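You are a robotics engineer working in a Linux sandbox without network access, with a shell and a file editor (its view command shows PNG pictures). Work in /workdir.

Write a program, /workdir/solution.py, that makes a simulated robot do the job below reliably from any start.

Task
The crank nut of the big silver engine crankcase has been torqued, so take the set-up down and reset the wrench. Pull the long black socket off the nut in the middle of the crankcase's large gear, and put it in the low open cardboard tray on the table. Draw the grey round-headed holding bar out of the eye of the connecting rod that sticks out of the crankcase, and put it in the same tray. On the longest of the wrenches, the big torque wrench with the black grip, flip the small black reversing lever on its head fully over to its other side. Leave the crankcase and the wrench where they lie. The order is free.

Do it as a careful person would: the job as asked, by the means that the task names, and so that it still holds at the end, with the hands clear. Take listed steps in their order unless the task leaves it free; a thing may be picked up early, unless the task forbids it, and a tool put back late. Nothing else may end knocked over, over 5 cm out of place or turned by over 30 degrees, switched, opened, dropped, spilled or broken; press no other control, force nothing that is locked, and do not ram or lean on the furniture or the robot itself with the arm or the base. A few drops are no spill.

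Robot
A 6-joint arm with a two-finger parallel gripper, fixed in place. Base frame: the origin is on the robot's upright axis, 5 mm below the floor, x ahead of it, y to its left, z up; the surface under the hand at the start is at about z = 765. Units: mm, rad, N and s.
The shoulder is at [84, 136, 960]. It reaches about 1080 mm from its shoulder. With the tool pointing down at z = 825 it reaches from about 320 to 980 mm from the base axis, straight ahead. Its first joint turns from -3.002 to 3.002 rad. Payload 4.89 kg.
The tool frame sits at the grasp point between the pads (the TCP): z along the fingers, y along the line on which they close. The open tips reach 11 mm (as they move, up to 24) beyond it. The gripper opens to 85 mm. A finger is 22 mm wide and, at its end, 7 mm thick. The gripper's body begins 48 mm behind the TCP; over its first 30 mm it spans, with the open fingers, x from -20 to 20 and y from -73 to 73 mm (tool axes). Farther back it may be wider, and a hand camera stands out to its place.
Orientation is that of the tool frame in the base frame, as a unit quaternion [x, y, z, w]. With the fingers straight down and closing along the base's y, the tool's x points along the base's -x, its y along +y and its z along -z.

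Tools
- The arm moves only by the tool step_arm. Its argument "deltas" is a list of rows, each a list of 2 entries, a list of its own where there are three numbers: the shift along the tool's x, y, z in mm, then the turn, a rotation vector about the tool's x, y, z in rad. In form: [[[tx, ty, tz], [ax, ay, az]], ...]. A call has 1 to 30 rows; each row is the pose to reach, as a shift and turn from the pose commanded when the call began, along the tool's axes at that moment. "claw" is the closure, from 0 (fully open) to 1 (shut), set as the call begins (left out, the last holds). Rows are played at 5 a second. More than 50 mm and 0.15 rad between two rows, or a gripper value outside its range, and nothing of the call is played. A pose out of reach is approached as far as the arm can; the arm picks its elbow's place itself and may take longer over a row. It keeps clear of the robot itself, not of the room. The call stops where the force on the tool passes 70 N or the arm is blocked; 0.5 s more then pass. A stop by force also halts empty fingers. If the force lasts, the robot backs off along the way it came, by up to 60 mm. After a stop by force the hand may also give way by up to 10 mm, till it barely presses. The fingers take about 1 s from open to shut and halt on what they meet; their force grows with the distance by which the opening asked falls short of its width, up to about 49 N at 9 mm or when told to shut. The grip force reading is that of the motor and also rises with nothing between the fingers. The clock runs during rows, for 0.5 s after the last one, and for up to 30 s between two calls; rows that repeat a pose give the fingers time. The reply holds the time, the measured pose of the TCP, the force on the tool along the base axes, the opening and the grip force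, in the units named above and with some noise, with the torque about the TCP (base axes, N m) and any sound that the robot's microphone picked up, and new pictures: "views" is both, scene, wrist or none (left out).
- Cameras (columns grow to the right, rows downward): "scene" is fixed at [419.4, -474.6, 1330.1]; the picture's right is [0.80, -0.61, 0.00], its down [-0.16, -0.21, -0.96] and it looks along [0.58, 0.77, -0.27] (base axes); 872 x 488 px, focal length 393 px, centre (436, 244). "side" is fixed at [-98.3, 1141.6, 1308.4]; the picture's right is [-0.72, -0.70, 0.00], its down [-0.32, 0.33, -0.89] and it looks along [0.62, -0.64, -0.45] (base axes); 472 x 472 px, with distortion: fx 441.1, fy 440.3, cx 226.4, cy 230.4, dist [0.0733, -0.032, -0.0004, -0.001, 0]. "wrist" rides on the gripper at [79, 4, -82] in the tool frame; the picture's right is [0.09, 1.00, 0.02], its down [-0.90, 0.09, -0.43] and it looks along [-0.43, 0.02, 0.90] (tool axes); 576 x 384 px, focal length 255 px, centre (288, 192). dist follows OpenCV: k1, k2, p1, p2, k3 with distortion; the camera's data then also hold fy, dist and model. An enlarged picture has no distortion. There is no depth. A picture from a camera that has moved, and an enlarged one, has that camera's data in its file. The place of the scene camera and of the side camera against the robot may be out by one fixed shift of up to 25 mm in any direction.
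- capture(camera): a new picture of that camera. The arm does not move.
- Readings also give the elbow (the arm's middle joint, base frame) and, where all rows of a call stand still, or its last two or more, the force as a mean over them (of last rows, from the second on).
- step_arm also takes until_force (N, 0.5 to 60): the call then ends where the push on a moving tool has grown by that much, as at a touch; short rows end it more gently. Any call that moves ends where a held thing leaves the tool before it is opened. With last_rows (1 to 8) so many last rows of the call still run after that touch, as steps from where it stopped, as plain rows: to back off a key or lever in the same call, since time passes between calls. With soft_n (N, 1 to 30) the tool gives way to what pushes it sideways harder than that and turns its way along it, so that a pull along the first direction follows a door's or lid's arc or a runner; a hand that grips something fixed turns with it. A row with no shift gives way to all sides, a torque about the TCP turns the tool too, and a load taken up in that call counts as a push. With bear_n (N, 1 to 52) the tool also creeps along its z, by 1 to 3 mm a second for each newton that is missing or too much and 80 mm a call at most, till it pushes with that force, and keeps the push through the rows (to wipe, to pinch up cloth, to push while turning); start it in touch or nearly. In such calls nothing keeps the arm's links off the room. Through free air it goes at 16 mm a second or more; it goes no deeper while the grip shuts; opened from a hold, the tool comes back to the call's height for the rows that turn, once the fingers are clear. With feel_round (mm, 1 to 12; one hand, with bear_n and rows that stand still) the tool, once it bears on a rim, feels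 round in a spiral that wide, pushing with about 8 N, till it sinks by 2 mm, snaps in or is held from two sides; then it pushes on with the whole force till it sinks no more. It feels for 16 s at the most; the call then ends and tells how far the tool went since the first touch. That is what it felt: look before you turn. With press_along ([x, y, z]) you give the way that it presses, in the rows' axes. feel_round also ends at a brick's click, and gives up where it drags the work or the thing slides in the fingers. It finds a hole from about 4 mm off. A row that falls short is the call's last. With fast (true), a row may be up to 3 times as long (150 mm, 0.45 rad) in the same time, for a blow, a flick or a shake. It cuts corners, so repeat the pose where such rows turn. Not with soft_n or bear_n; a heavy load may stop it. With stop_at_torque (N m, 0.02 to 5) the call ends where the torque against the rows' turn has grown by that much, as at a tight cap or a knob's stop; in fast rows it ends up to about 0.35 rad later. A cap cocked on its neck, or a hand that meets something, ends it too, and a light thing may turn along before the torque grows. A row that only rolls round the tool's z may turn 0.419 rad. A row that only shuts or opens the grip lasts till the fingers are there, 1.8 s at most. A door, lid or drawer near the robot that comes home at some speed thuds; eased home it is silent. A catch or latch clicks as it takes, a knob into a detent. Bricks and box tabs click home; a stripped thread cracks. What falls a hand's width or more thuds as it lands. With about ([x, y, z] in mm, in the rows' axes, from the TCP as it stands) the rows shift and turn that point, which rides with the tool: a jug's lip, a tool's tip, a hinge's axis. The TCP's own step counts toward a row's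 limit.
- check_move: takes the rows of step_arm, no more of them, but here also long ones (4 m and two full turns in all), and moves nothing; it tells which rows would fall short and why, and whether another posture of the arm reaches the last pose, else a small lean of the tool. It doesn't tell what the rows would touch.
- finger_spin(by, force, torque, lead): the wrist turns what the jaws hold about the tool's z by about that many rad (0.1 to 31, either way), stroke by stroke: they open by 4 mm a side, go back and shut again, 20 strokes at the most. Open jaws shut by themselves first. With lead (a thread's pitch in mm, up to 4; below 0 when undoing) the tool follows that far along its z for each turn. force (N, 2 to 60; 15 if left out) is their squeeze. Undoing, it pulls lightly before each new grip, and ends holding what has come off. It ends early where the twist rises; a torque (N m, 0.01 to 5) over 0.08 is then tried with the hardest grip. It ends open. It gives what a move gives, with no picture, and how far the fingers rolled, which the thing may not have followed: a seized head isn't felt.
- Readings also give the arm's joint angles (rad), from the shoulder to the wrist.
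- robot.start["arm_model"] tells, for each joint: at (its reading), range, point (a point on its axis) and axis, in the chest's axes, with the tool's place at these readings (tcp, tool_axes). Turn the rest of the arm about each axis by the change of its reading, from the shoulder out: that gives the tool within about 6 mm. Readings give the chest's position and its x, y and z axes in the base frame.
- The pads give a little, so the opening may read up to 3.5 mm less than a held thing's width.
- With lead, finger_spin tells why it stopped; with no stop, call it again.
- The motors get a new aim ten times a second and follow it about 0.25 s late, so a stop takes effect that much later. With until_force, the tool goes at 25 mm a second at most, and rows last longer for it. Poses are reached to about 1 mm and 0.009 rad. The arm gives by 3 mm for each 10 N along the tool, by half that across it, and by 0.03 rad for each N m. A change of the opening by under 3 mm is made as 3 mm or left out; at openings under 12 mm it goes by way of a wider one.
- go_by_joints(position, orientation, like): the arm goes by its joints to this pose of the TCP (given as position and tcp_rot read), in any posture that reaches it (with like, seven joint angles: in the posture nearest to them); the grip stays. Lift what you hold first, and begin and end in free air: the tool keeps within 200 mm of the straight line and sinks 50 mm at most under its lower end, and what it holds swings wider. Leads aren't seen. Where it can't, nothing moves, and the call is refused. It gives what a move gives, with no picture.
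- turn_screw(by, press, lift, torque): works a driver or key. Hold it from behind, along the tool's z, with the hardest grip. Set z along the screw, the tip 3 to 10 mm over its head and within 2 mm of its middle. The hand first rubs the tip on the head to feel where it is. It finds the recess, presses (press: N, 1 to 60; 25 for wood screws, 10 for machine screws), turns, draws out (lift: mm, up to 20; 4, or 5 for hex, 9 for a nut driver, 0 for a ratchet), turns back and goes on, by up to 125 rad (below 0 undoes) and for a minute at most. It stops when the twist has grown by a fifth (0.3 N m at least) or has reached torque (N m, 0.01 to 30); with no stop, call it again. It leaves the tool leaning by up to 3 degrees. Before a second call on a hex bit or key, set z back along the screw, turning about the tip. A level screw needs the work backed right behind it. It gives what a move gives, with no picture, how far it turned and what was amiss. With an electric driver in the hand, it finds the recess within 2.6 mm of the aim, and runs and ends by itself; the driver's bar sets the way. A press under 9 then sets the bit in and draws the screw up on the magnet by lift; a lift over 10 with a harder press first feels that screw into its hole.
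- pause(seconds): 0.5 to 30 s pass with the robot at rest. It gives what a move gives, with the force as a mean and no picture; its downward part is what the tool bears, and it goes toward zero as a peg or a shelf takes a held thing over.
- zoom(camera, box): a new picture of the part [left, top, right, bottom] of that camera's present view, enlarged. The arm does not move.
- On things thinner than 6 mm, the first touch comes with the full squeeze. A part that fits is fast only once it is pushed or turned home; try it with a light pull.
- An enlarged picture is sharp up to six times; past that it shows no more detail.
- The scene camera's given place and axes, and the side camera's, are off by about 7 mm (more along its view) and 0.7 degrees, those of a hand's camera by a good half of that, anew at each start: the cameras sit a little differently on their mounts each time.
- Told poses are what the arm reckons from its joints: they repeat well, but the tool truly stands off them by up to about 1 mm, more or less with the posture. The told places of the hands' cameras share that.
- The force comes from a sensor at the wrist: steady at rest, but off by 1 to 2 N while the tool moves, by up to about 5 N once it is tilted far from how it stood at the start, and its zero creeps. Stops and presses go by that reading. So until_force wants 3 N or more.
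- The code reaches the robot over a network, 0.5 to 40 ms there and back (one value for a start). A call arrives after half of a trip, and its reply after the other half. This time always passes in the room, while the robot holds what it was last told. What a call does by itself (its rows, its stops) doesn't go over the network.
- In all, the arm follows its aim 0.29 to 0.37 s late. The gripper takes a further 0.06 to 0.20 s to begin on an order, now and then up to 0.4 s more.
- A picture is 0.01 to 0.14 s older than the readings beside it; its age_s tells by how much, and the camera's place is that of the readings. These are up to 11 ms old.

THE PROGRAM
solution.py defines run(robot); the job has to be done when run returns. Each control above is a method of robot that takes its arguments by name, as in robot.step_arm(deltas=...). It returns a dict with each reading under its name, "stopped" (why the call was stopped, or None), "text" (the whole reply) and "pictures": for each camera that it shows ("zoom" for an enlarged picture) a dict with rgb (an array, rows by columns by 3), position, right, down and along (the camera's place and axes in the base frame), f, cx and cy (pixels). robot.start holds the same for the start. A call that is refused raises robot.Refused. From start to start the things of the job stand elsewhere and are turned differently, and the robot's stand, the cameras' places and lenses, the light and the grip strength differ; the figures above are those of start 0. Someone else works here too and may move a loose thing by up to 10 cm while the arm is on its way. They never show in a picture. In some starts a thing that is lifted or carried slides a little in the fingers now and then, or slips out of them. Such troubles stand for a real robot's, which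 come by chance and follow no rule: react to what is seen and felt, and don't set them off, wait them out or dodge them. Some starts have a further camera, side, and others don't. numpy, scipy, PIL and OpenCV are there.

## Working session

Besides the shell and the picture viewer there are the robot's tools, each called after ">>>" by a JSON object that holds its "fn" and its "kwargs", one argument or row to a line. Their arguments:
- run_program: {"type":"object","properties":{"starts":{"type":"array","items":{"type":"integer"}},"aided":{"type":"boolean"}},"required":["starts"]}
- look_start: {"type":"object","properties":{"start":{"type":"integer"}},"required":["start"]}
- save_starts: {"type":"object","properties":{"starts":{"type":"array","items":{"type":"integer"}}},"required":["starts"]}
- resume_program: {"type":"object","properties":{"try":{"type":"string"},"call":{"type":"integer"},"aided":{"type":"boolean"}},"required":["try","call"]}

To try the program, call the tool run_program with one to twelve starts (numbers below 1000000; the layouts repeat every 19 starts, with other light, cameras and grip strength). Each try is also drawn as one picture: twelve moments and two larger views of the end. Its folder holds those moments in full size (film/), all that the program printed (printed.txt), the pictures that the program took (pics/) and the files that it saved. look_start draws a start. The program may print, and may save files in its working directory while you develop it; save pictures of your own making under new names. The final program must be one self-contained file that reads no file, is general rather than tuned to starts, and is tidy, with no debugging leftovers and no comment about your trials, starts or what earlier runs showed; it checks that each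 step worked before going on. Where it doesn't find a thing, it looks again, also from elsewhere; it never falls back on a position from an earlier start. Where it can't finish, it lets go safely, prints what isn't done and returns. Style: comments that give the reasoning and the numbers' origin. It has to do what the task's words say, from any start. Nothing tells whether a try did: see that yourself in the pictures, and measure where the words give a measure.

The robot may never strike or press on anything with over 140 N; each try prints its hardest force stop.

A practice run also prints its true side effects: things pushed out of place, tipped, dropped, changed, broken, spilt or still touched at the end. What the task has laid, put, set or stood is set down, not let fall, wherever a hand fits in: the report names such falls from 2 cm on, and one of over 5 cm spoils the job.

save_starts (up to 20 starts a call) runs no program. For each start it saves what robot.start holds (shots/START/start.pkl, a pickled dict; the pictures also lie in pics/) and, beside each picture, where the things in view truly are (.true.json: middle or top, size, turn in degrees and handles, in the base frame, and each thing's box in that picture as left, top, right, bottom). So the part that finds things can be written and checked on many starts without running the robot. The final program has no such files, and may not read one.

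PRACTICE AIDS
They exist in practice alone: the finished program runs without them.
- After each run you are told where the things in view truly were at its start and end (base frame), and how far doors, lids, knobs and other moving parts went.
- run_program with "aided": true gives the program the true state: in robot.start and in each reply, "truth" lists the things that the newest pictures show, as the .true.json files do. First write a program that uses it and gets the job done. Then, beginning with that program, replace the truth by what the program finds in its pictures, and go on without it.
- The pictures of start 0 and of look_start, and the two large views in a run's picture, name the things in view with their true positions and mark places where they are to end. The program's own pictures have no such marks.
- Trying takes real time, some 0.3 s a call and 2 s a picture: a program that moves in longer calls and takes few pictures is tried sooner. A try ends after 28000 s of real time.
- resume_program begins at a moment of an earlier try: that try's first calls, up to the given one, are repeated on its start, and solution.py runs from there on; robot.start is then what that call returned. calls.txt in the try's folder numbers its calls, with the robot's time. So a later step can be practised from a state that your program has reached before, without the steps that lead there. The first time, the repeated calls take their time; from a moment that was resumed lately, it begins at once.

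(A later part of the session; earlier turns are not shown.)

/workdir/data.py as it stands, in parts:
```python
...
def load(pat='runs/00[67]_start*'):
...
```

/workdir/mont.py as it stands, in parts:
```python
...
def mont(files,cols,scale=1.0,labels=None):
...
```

View /workdir/v/a.jpg

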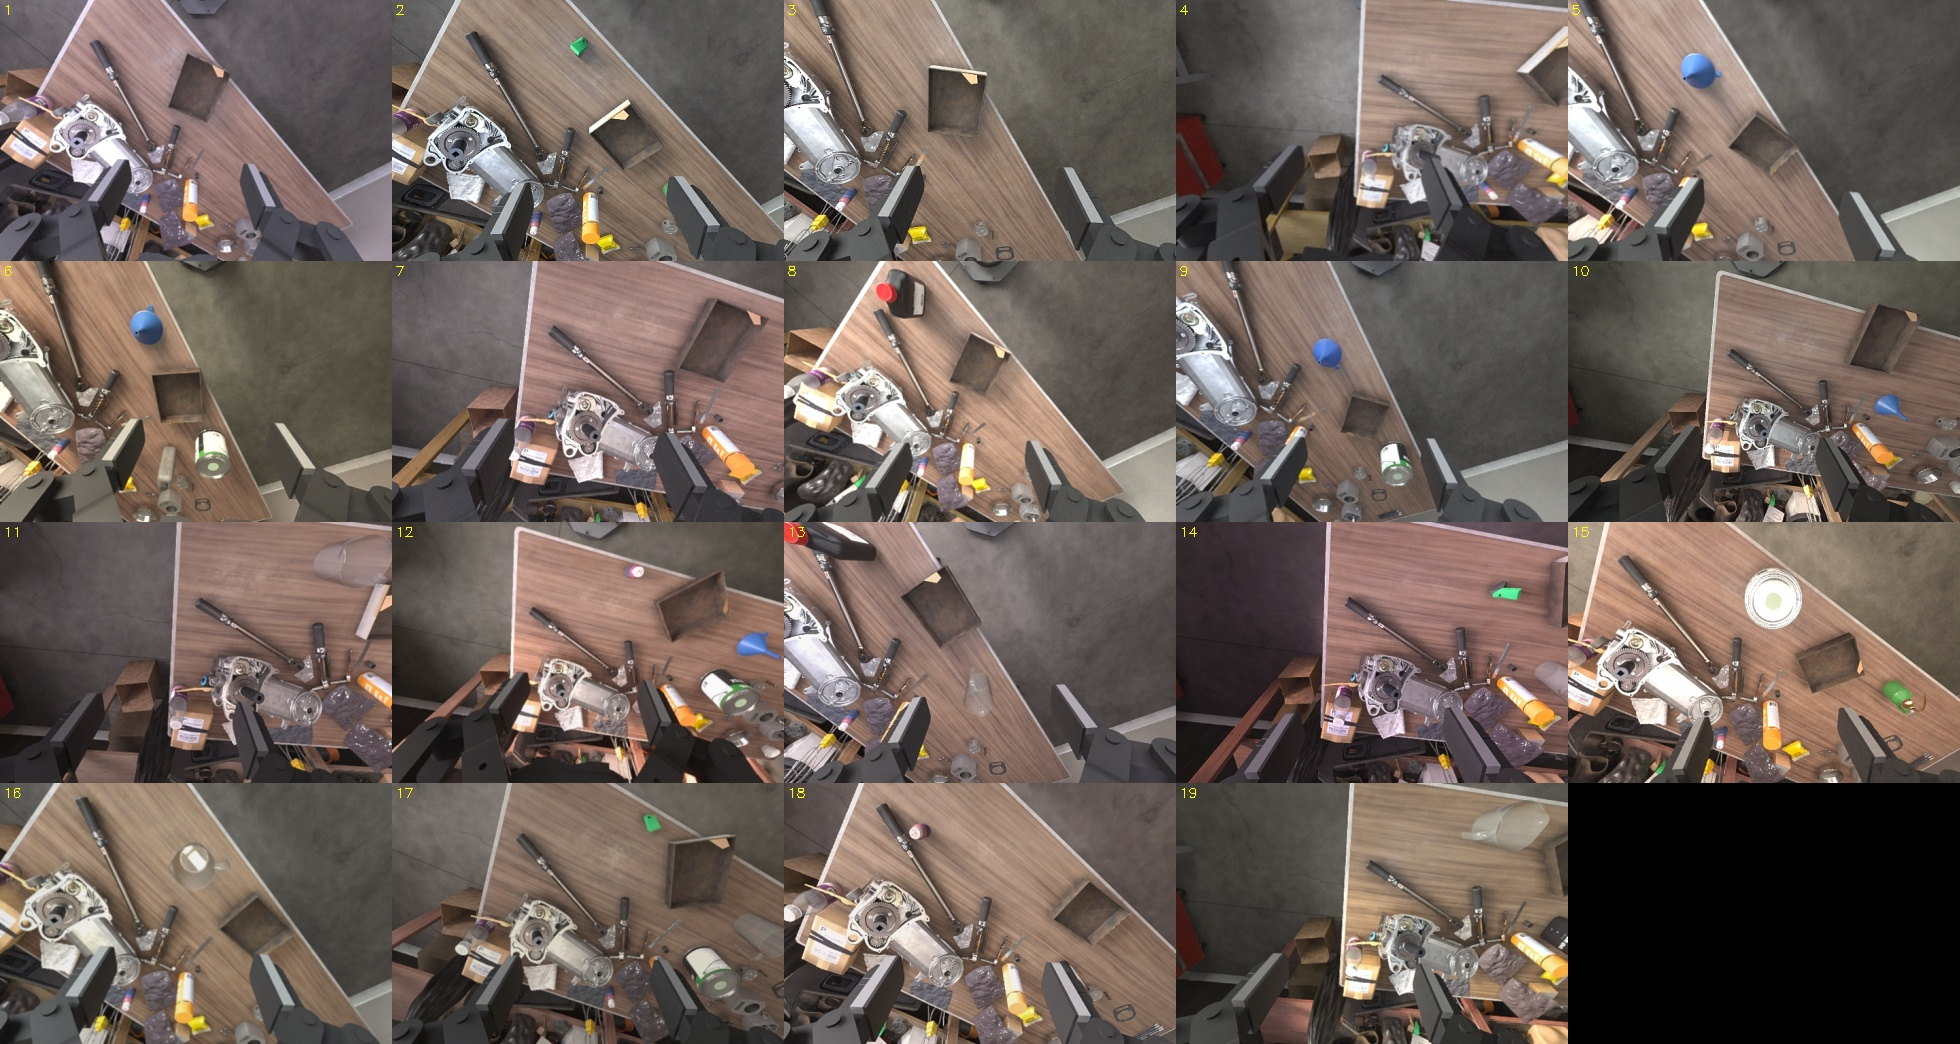

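```bash
cd /workdir && ls && cat parts/arm0.py
```

```text
base.py
data.py
geo.pkl
geo.py
he.py
m1.py
m2.py
m3.py
mont.py
parts
pics
rel.py
runs
shots
solution.py
start0
summ.py
v
x0.npy
import numpy as np, cv2, pickle, time
from scipy.spatial.transform import Rotation
np.set_printoptions(precision=2,suppress=True,linewidth=200)
UP = np.array([0.0, 0.0, 1.0])

def unit(v):
    v = np.asarray(v, float)
    return v / np.linalg.norm(v, axis=-1, keepdims=True)
def turn(vector):
    return Rotation.from_rotvec(vector).as_matrix()
def turn_of(matrix):
    return Rotation.from_matrix(matrix).as_rotvec()
def heading(angle):
    return np.array([np.cos(angle), np.sin(angle), 0.0])
def frame(z, x):
    z = unit(z); x = unit(np.asarray(x, float) - z * np.dot(x, z))
    return np.column_stack([x, np.cross(z, x), z])

class Kinematics:
    def __init__(self, start):
        model = start["arm_model"]
        chest, axes = np.array(start["chest position"]), np.array(start["chest axes"]).T
        self.used = [i for i, axis in enumerate(model["axis"]) if np.any(axis)]
        self.at = np.array(model["at"])[self.used]
        self.limits = np.array(model["range"])[self.used]
        self.points = chest + np.array(model["point"])[self.used] @ axes.T
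        self.axes = unit(np.array(model["axis"])[self.used] @ axes.T)
        self.tcp = chest + axes @ model["tcp"]
        self.tool = turn(turn_of(axes @ np.array(model["tool_axes"]).T))
    def forward(self, joints):
        R, t = np.eye(3), np.zeros(3)
        points, axes = [], []
        for point, axis, step in zip(self.points, self.axes, turn(self.axes * (joints - self.at)[:, None])):
            points.append(R @ point + t); axes.append(R @ axis)
            t = t + R @ (point - step @ point); R = R @ step
        return R @ self.tcp + t, R @ self.tool, np.array(points), np.array(axes)
    def bearing(self, point):
        d = point - self.points[0]
        return np.arctan2(d[1], d[0])
    def solve(self, p, R):
        joints = self.at.copy()
        joints[0] += (self.bearing(p) - self.bearing(self.tcp) + np.pi) % (2 * np.pi) - np.pi
        now = self.forward(joints)[1]
        rel = now.T @ R
        joints[5] += np.arctan2(rel[1, 0] - rel[0, 1], rel[0, 0] + rel[1, 1])
        for _ in range(40):
            at, now, points, axes = self.forward(joints)
            miss = np.r_[(p - at) / 300, turn_of(R @ now.T)]
            if np.abs(miss).max() < 1e-4:
                joints[5] = (joints[5] + np.pi) % (2 * np.pi) - np.pi
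                inside = np.all((joints > self.limits[:, 0] + 0.03) & (joints < self.limits[:, 1] - 0.03))
                return joints if inside and joints[2] > 0.25 and 0.3 < joints[4] < 2.84 else None
            J = np.vstack([np.cross(axes, at - points).T / 300, axes.T])
            step = np.linalg.solve(J.T @ J + 1e-3 * np.eye(6), J.T @ miss)
            joints += step * min(1.0, 0.4 / np.abs(step).max())
        return None

class Arm:
    def __init__(s, robot):
        s.robot = robot; s.T = {}; s.note(robot.start); s.kin = Kinematics(robot.start)
        w = robot.start['pictures']['wrist']
        s.cam_p = s.R.T @ (w['position'] - s.p); s.cam_R = turn(turn_of(s.R.T @ np.column_stack([w['right'], w['down'], w['along']])))
        s.shots = []
    def note(s, r):
        if 'position' in r:
            s.last = r
            s.p = np.array(r['position']); s.R = Rotation.from_quat(r['tcp_rot']).as_matrix()
        for t in r.get('truth') or []: s.T[t['name']] = t
        return r
    def play(s, poses, **k):
        for i in range(0, len(poses), 30):
            rows = [[(s.R.T @ (p - s.p)).tolist(), turn_of(s.R.T @ R).tolist()] for p, R in poses[i:i + 30]]
            r = s.note(s.robot.step_arm(deltas=rows, **k))
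            if r['stopped'] or 'out of reach' in r['text']:
                print('STOP', r['stopped'], [l for l in r['text'].split('\n') if 'reach' in l]); break
        return r
    def line(s, p, R=None, step=30, rate=0.1, hold=0, **k):
        R = s.R if R is None else R
        w = turn_of(s.R.T @ R); n = max(1, int(np.ceil(max(np.linalg.norm(p - s.p) / step, np.linalg.norm(w) / rate))))
        return s.play([(s.p + (p - s.p) * f, s.R @ turn(w * f)) for f in list(np.arange(1, n + 1) / n) + [1] * hold], **k)
    def travel(s, p, R, hold=1, **k):
        q1 = s.kin.solve(p, R)
        if q1 is None: print('unreachable', p); return None
        q0 = np.array(s.last['joint angles'])[s.kin.used]
        fs = np.linspace(0, 1, 41); way = [s.kin.forward(q0 + (q1 - q0) * f)[:2] for f in fs]
        cost = np.r_[0, np.cumsum([max(np.linalg.norm(b[0] - a[0]) / 38, np.linalg.norm(turn_of(a[1].T @ b[1])) / 0.11) for a, b in zip(way, way[1:])])]
        n = int(cost[-1]) + 1; off = s.p - way[0][0]
        poses = []
        for f in np.interp(np.arange(1, n + 1) / n * cost[-1], cost, fs):
            a, b = s.kin.forward(q0 + (q1 - q0) * f)[:2]; poses.append((a + off * (1 - f), b))
        poses += [poses[-1]] * hold
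        for i in range(0, len(poses), 20):
            r = s.play(poses[i:i + 20], **k)
            if r['stopped']: break
        return r
    def look_pose(s, target, dist, along, down):
        along = unit(along); down = unit(np.asarray(down, float) - along * np.dot(down, along))
        R = np.column_stack([np.cross(down, along), down, along]) @ s.cam_R.T
        return np.asarray(target) - along * dist - R @ s.cam_p, R
    def keep(s, r, name, tag):
        pic = dict(r['pictures'][name]); pic['tcp'] = s.p.copy(); pic['R'] = s.R.copy(); pic['tag'] = tag; pic['truth'] = r.get('truth')
        s.shots.append(pic); return pic
    def cap(s, tag='', cam='wrist'):
        return s.keep(s.note(s.robot.capture(camera=cam)), cam, tag)
    def zoom(s, P, mm, tag=''):
        w = s.robot.start['pictures']['wrist']
        d = (s.R @ s.cam_R).T @ (P - s.p - s.R @ s.cam_p)
        u = np.array([w['cx'], w['cy']]) + w['f'] * d[:2] / d[2]; h = min(192, max(32, w['f'] * mm / d[2]))
        u = np.clip(u, [h * 1.5, h], [576 - h * 1.5, 384 - h])
        return s.keep(s.note(s.robot.zoom(camera='wrist', box=[int(b) for b in (u[0] - h * 1.5, u[1] - h, u[0] + h * 1.5, u[1] + h)])), 'zoom', tag)
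    def dump(s):
        pickle.dump(dict(shots=s.shots, T=s.T, cam_p=s.cam_p, cam_R=s.cam_R, start=s.robot.start), open('data.pkl', 'wb'))
def case_frame(T):
    so = np.array(T['deep socket']['centre']); b = np.array(T['crank holding bar']['centre'])
    d = so - b; return so, turn(UP * (np.arctan2(d[1], d[0]) - np.pi / 2))
```

```bash
cd /workdir && cat parts/aid1.py | head -80; cat parts/aid2.py; cat data.py mont.py m1.py; ls runs
```

```text
def say(a,tag):
    r=a.last; print(f"{tag:14s} t={r['clock']} p={a.p} F={r['wrist_force']} T={r['wrist_torque']} w={r['gripper_width']} g={r['grasp_force']}", [l for l in r['text'].split('\n') if l.split(':')[0] not in('clock','position','tcp_rot','wrist_force','wrist_torque','gripper_width','grasp_force','joint angles','elbow','chest position','chest axes') and 'joints allow' not in l])
def grip(a,w,n=5):
    return a.note(a.robot.step_arm(deltas=[[[0,0,0],[0,0,0]]]*n,claw=float(np.clip(1-w/85,0,1))))
def true_case(T):
    so=np.array(T['deep socket']['centre']); b=np.array(T['crank holding bar']['centre']); d=so-b
    yaw=np.arctan2(d[1],d[0])-np.arctan2(94.13,-43.11); Y=turn(UP*yaw)
    return (so+b)/2-Y@[.52,-47.18,9.18],Y,Y@turn([0,-np.radians(26.6),0])
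def pos(a,n):
    t=a.T.get(n); return None if t is None else (t.get('centre') or t.get('top'),t.get('yaw'),t.get('tilt'))
def watch(a,tag,seen={}):
    for n in('card tray','large torque wrench','engine crankcase','deep socket','crank holding bar','large torque wrench reversing lever'):
        q=pos(a,n)
        if q and n in seen and np.linalg.norm(np.subtract(q[0],seen[n][0]))>4: print('MOVED',tag,n,seen[n],q,'tcp',a.p)
        if q: seen[n]=q
def view(a,tag,tgt,dist,al,dn,mm):
    b=a.kin.bearing(tgt)
    for k in range(8):
        p,R=a.look_pose(tgt,dist,unit(al)+heading(b)*.08*k,dn)
        if a.kin.solve(p,R) is not None:
            a.travel(p,R,hold=2); q=a.zoom(tgt,mm,tag) if mm else a.cap(tag); watch(a,tag); return q
    print('no view',tag)
def run(robot):
    a=Arm(robot)
    try: job(a,robot)
    finally: a.dump()
def job(a,robot):
    watch(a,'start')
    b0=a.kin.bearing(a.p); O,Y,G=true_case(a.T); bm=a.kin.bearing(O)+.3
    for b in(b0,b0+.6*np.sign(bm-b0)):
        h=heading(b); view(a,'survey',h*750+[60,0,765],720,h*.454-UP*.891,h,0)
    O,Y,G=true_case(a.T); t=O+G@[-15,-15,0]
    for al,dn in(([0,0,-1],[1,.5,0]),([0,-.25,-1],[.5,-1,0]),([-.1,.4,-1],[-.5,1,0]),([-.1,.9,-1],[1,.5,0])): view(a,'case',t,310,G@al,G@dn,105)
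    tc=np.array(a.T['card tray']['top']); B=turn(UP*a.kin.bearing(tc))
    for al in([.4,.3,-1],[.4,-.3,-1]): view(a,'tray',tc,470,B@al,B[:,0],180); a.cap('tray_wide')
    def high(p,R): 
        q=p-[60,0,0]; q[2]=0; return a.travel(q*min(1,760/np.linalg.norm(q))+[60,0,1130],R)
    def tray():
        tr=a.T['card tray']; tc=np.array(tr['top']); h=heading(a.kin.bearing(tc))
        d=max([heading(np.radians(tr['yaw']+90*k)) for k in range(4)],key=lambda d:d@h); s=np.cross(UP,d); s*=-np.sign(s@h)
        return tc,h,d,s
    O,Y,G=true_case(a.T); phi=.26
    ax=G[:,2]; R=frame(-ax+G[:,0]*np.tan(phi),-G[:,0]); g=O+ax*66
    a.travel(g+ax*90,R); a.cap('pre'); watch(a,'pre socket')
    a.line(g,R,step=20,claw=1-55/85,hold=1); grip(a,0); say(a,'grip')
    a.line(a.p+ax*24,R,step=4); say(a,'pull'); a.line(a.p+ax*100,R); say(a,'off')
    tc,h,d,s=tray(); Rv=frame(-UP+h*np.tan(phi),-h)
    high(tc-h*60,Rv); say(a,'carried'); a.cap('held_socket'); watch(a,'held socket')
    tc,h,d,s=tray(); spot=tc+d*30+s*45; a.travel(spot+UP*150,Rv); a.cap('low'); watch(a,'low'); a.line(spot+UP*72,Rv,hold=1); say(a,'above')
    a.line(spot+UP*30,Rv,step=3,until_force=4); say(a,'touch'); print('H',a.p[2]-tc[2]); grip(a,50); a.line(a.p-Rv[:,2]*100); high(a.p,Rv)
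    n=G@unit([.06,-1,-.04]); bax=G@unit([-4.6,1.2,38]); head=O+G@[5.5,-93.5,8.6]
    R=frame(n,-UP); z=R[:,0]; x=np.cross(n,z); x*=-np.sign(x@G[:,0]); R=frame(z,x); g=head-z*12
    view(a,'bar',head-bax*25,280,G@[-.1,.9,-1],G@[1,.5,0],70)
    a.travel(g-z*90-Y[:,0]*20,R); a.zoom(head,60,'bar'); watch(a,'pre bar'); a.line(g-z*60,R,claw=1-40/85,hold=1)
    a.line(g,R,step=10,until_force=10); grip(a,0); say(a,'grip')
    a.line(a.p+bax*35,R,step=6); say(a,'pull'); a.line(a.p+bax*35,R,step=6); a.line(a.p+bax*100,R); say(a,'off')
    tc,h,d,s=tray(); Rv=frame(-UP+d*np.tan(.15),-d)
    high(tc-h*60,Rv); say(a,'carried'); a.cap('held_bar'); watch(a,'held bar')
    tc,h,d,s=tray(); spot=tc-s*30+d*0
    a.travel(spot+UP*165,Rv); a.cap('low'); watch(a,'low'); a.line(spot+UP*112,Rv,hold=1); say(a,'above')
    a.line(spot+UP*60,Rv,step=3,until_force=3); say(a,'touch'); print('H',a.p[2]-tc[2]); grip(a,19)
    L=105; t0=np.arccos(min(1,(a.p[2]-tc[2]-15)/L)); c=a.p+d*L*np.sin(t0)-UP*L*np.cos(t0)
    a.play([(c-d*L*np.sin(t)+UP*L*np.cos(t),Rv) for t in np.linspace(t0,1.55,25)[1:]],until_force=16); say(a,'arc'); print('H',a.p[2]-tc[2])
    grip(a,40); a.line(a.p-Rv[:,2]*110); high(tc-h*60,Rv); a.cap('done'); watch(a,'done')
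    piv=O+Y@[-130.664,174.938,-136.518]; B=turn(UP*a.kin.bearing(piv))
    view(a,'wrench',piv-Y[:,1]*150,520,B@[.35,0,-1],B[:,0],230)
    if 'large torque wrench reversing lever' in a.T: piv=np.array(a.T['large torque wrench reversing lever']['pivot'])
    for al,dn in(([.35,0,-1],[1,0,0]),([.2,.3,-1],[0,1,0]),([0,0,-1],[-1,.8,0])): view(a,'lev',piv,330,B@al,B@dn,42)
    piv=np.array(a.T['large torque wrench reversing lever']['pivot'])
    wa=-heading(np.radians(a.T['large torque wrench']['yaw'])); u=turn(UP*np.radians(-25))@-wa; R=frame(-UP,u); g=piv+u*3
    a.travel(g*[.95,.95,0]+UP*1030,R); a.travel(g+UP*100,R,claw=1-16/85); a.line(g+UP*34,R,hold=2); a.zoom(piv,30,'lev_near'); watch(a,'near')
    a.line(g+UP*15,R,step=1.5,until_force=4); say(a,'touch'); print('H',a.p[2]-piv[2]); a.line(a.p+UP*1.2,R,hold=1)
    grip(a,4); say(a,'grip')
    a.note(robot.step_arm(deltas=[[[0,0,0],[0,0,-.0312*k]] for k in range(1,30)],about=[-3,0,0],stop_at_torque=.4)); say(a,'turn'); print('turned',np.degrees(turn_of(a.R@R.T)))
    grip(a,16); a.line(a.p+UP*60); a.zoom(piv,30,'lev_after_near'); a.travel(g*[.95,.95,0]+UP*1030,R); a.zoom(piv,40,'lev_after'); print(a.T.get('large torque wrench reversing lever'))
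import sys; sys.path.insert(0,'parts')
import pickle,glob,numpy as np,cv2
from arm0 import turn,turn_of,unit,heading,frame,UP
from mont import mont
def true_case(T):
    so=np.array(T['deep socket']['centre']); b=np.array(T['crank holding bar']['centre']); d=so-b
    yaw=np.arctan2(d[1],d[0])-np.arctan2(94.13,-43.11); Y=turn(UP*yaw)
    return (so+b)/2-Y@[.52,-47.18,9.18],yaw
def load(pat='runs/00[67]_start*'):
    from scipy.optimize import least_squares
    m=pickle.load(open('geo.pkl','rb')); out={}
    for d in sorted(glob.glob(pat),key=lambda d:int(d.split('start')[1])):
        D=pickle.load(open(d+'/data.pkl','rb')); T0={}
        for tr in [p['truth'] for p in D['shots'] if p['tag'] in('survey','case')]+[D['start']['truth']]:
            for t in tr or []: T0[t['name']]=t
        O,yaw=true_case(T0)
        obs={k:np.array(T0[k[0]][k[1]]) for k in m if k[0] in T0 and k[1]!='axis'}
        x=least_squares(lambda p:np.concatenate([turn(UP*p[3])@m[k]+p[:3]-v for k,v in obs.items()]),np.r_[O,yaw]).x
        D['O'],D['yaw'],D['T0']=x[:3],x[3],T0; D['Y']=turn(UP*x[3]); D['G']=D['Y']@turn([0,-np.radians(26.6),0]); D['table']=x[2]-160.3
        D['by']={}
        for p in D['shots']: D['by'].setdefault(p['tag'],[]).append(p)
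        out[int(d.split('start')[1])]=D
    return out
import sys,cv2,numpy as np
def mont(files,cols,scale=1.0,labels=None):
    ims=[cv2.imread(f) if isinstance(f,str) else f for f in files]
    ims=[cv2.resize(i,None,fx=scale,fy=scale,interpolation=cv2.INTER_AREA if scale<1 else cv2.INTER_CUBIC) for i in ims]
    h=max(i.shape[0] for i in ims); w=max(i.shape[1] for i in ims)
    rows=(len(ims)+cols-1)//cols
    out=np.zeros((rows*h,cols*w,3),np.uint8)
    for k,i in enumerate(ims):
        if i.ndim==2: i=cv2.cvtColor(i,cv2.COLOR_GRAY2BGR)
        r,c=divmod(k,cols)
        out[r*h:r*h+i.shape[0],c*w:c*w+i.shape[1]]=i
        lab=labels[k] if labels else (files[k].replace('/pics','').replace('.png','')[-28:] if isinstance(files[k],str) else str(k))
        cv2.putText(out,lab,(c*w+3,r*h+14),0,0.45,(0,255,255),1)
    return out
if __name__=='__main__':
    cv2.imwrite(sys.argv[1],mont(sys.argv[4:],int(sys.argv[2]),float(sys.argv[3])))
from he import *
from mont import mont
D=pickle.load(open('runs/004_start0/data.pkl','rb'))
x=np.array([1.74,5.45,0,1.81,-3.32,-2.0])
O=np.array([824.2,260.3,925.1]); G=turn(UP*np.radians(-22.78))@turn([0,-np.radians(26.6),0])
def proj(p,P):
    q=(P-p['position'])@p['C']; return q[...,:2]/q[...,2:]*p['f']+[p['cx']-.5,p['cy']-.5]
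def rect(p,O,G,z,xr,yr,s):
    X,Y=np.meshgrid(np.arange(*xr,s),np.arange(*yr,s),indexing='ij')
    uv=proj(p,O+np.stack([X,Y,X*0+z],-1)@G.T).astype(np.float32)
    return cv2.remap(p['rgb'],uv[...,0],uv[...,1],cv2.INTER_CUBIC)
def grid(im,xr,yr,s,g=10):
    im=im[...,::-1].copy()
    for x in range(int(np.ceil(xr[0]/g))*g,int(xr[1]),g):
        for y in range(int(np.ceil(yr[0]/g))*g,int(yr[1]),g): cv2.circle(im,(round((y-yr[0])/s),round((x-xr[0])/s)),2 if x%(5*g)==0 and y%(5*g)==0 else 1,(0,255,0),-1)
        cv2.putText(im,str(x),(0,round((x-xr[0])/s)+4),0,.4,(0,255,255))
    for y in range(int(np.ceil(yr[0]/g))*g,int(yr[1]),g): cv2.putText(im,str(y),(round((y-yr[0])/s)-10,10),0,.35,(0,255,255))
    return im
if __name__=='__main__':
  for dz in(-6,-3,0,3,6):
    x[2]=dz
    S=[fix(p,x) for p in D['shots'] if p['tag']=='case']
    sc=[]
    for z in np.arange(-8,8.1,1):
        R=[cv2.cvtColor(rect(p,O,G,z,(-60,60),(-60,0),.4),cv2.COLOR_RGB2GRAY).astype(np.float32) for p in S]
        R=[np.log(r+10) for r in R];R=[np.clip(r-cv2.GaussianBlur(r,(0,0),4),-.3,.3) for r in R]
        X,Y=np.meshgrid(np.arange(-60,60,.4),np.arange(-60,0,.4),indexing='ij'); m=(np.hypot(X,Y)>35)&(np.hypot(X,Y)<54)
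        sc.append(np.mean(R,0)[m].var()*1000)
    print(dz,np.array(sc))
003_start0
004_start0
005_start0
006_start1
006_start2
006_start3
006_start4
006_start5
006_start6
006_start7
006_start8
006_start9
007_start10
007_start11
007_start12
007_start13
007_start14
007_start15
007_start16
007_start17
007_start18
007_start19
```

```bash
cd /workdir && cat > t1.py <<'E'
from data import *
DD=load()
ims=[];lab=[]
for s in (1,2,3,4,5,6):
    for p in DD[s]['by']['survey']:
        ims.append(p['rgb'][...,::-1]); lab.append(str(s))
cv2.imwrite('v/a.png',mont(ims,3,1.0,lab))
ims=[];lab=[]
for s in (1,2,3):
    for p in DD[s]['by']['case']:
        ims.append(p['rgb'][...,::-1]); lab.append(str(s))
cv2.imwrite('v/b.png',mont(ims,4,.85,lab))
print([ (k,v.get('size')) for k,v in DD[1]['T'].items()])
E
python t1.py
```

```text
[('deep socket', [36.0, 33.0, 78.0]), ('card tray', [167.0, 206.0]), ('crank holding bar', [21.0, 40.0, 117.0]), ('large torque wrench reversing lever', None), ('large starter gear', None), ('small idler gear', None), ('crankshaft', None), ('connecting rod', None), ('engine crankcase', [485.0, 219.0, 115.0]), ('cam chain', None), ('chain tensioner guide', None), ('bottle cap', [40.0, 40.0, 20.0]), ('large torque wrench', [349.0, 47.0, 23.0]), ('crank nut', [28.0, 24.0, 9.0]), ('large torque wrench setting grip', None), ('iced tea bottle', [69.0, 67.0, 194.0]), ('low cardboard tray', [175.0, 213.0, 48.0]), ('large torque wrench square drive', None), ('small torque wrench setting grip', None), ('lamp tail button', None), ('stubby inspection lamp', [44.0, 42.0, 92.0]), ('bubble wrap', None), ('small torque wrench', [166.0, 35.0, 17.0]), ('taper punch', [15.0, 13.0, 115.0]), ('extension bar', [17.0, 17.0, 51.0]), ('small ratchet', [156.0, 22.0, 12.0]), ('long socket',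 [16.0, 15.0, 58.0])]
```

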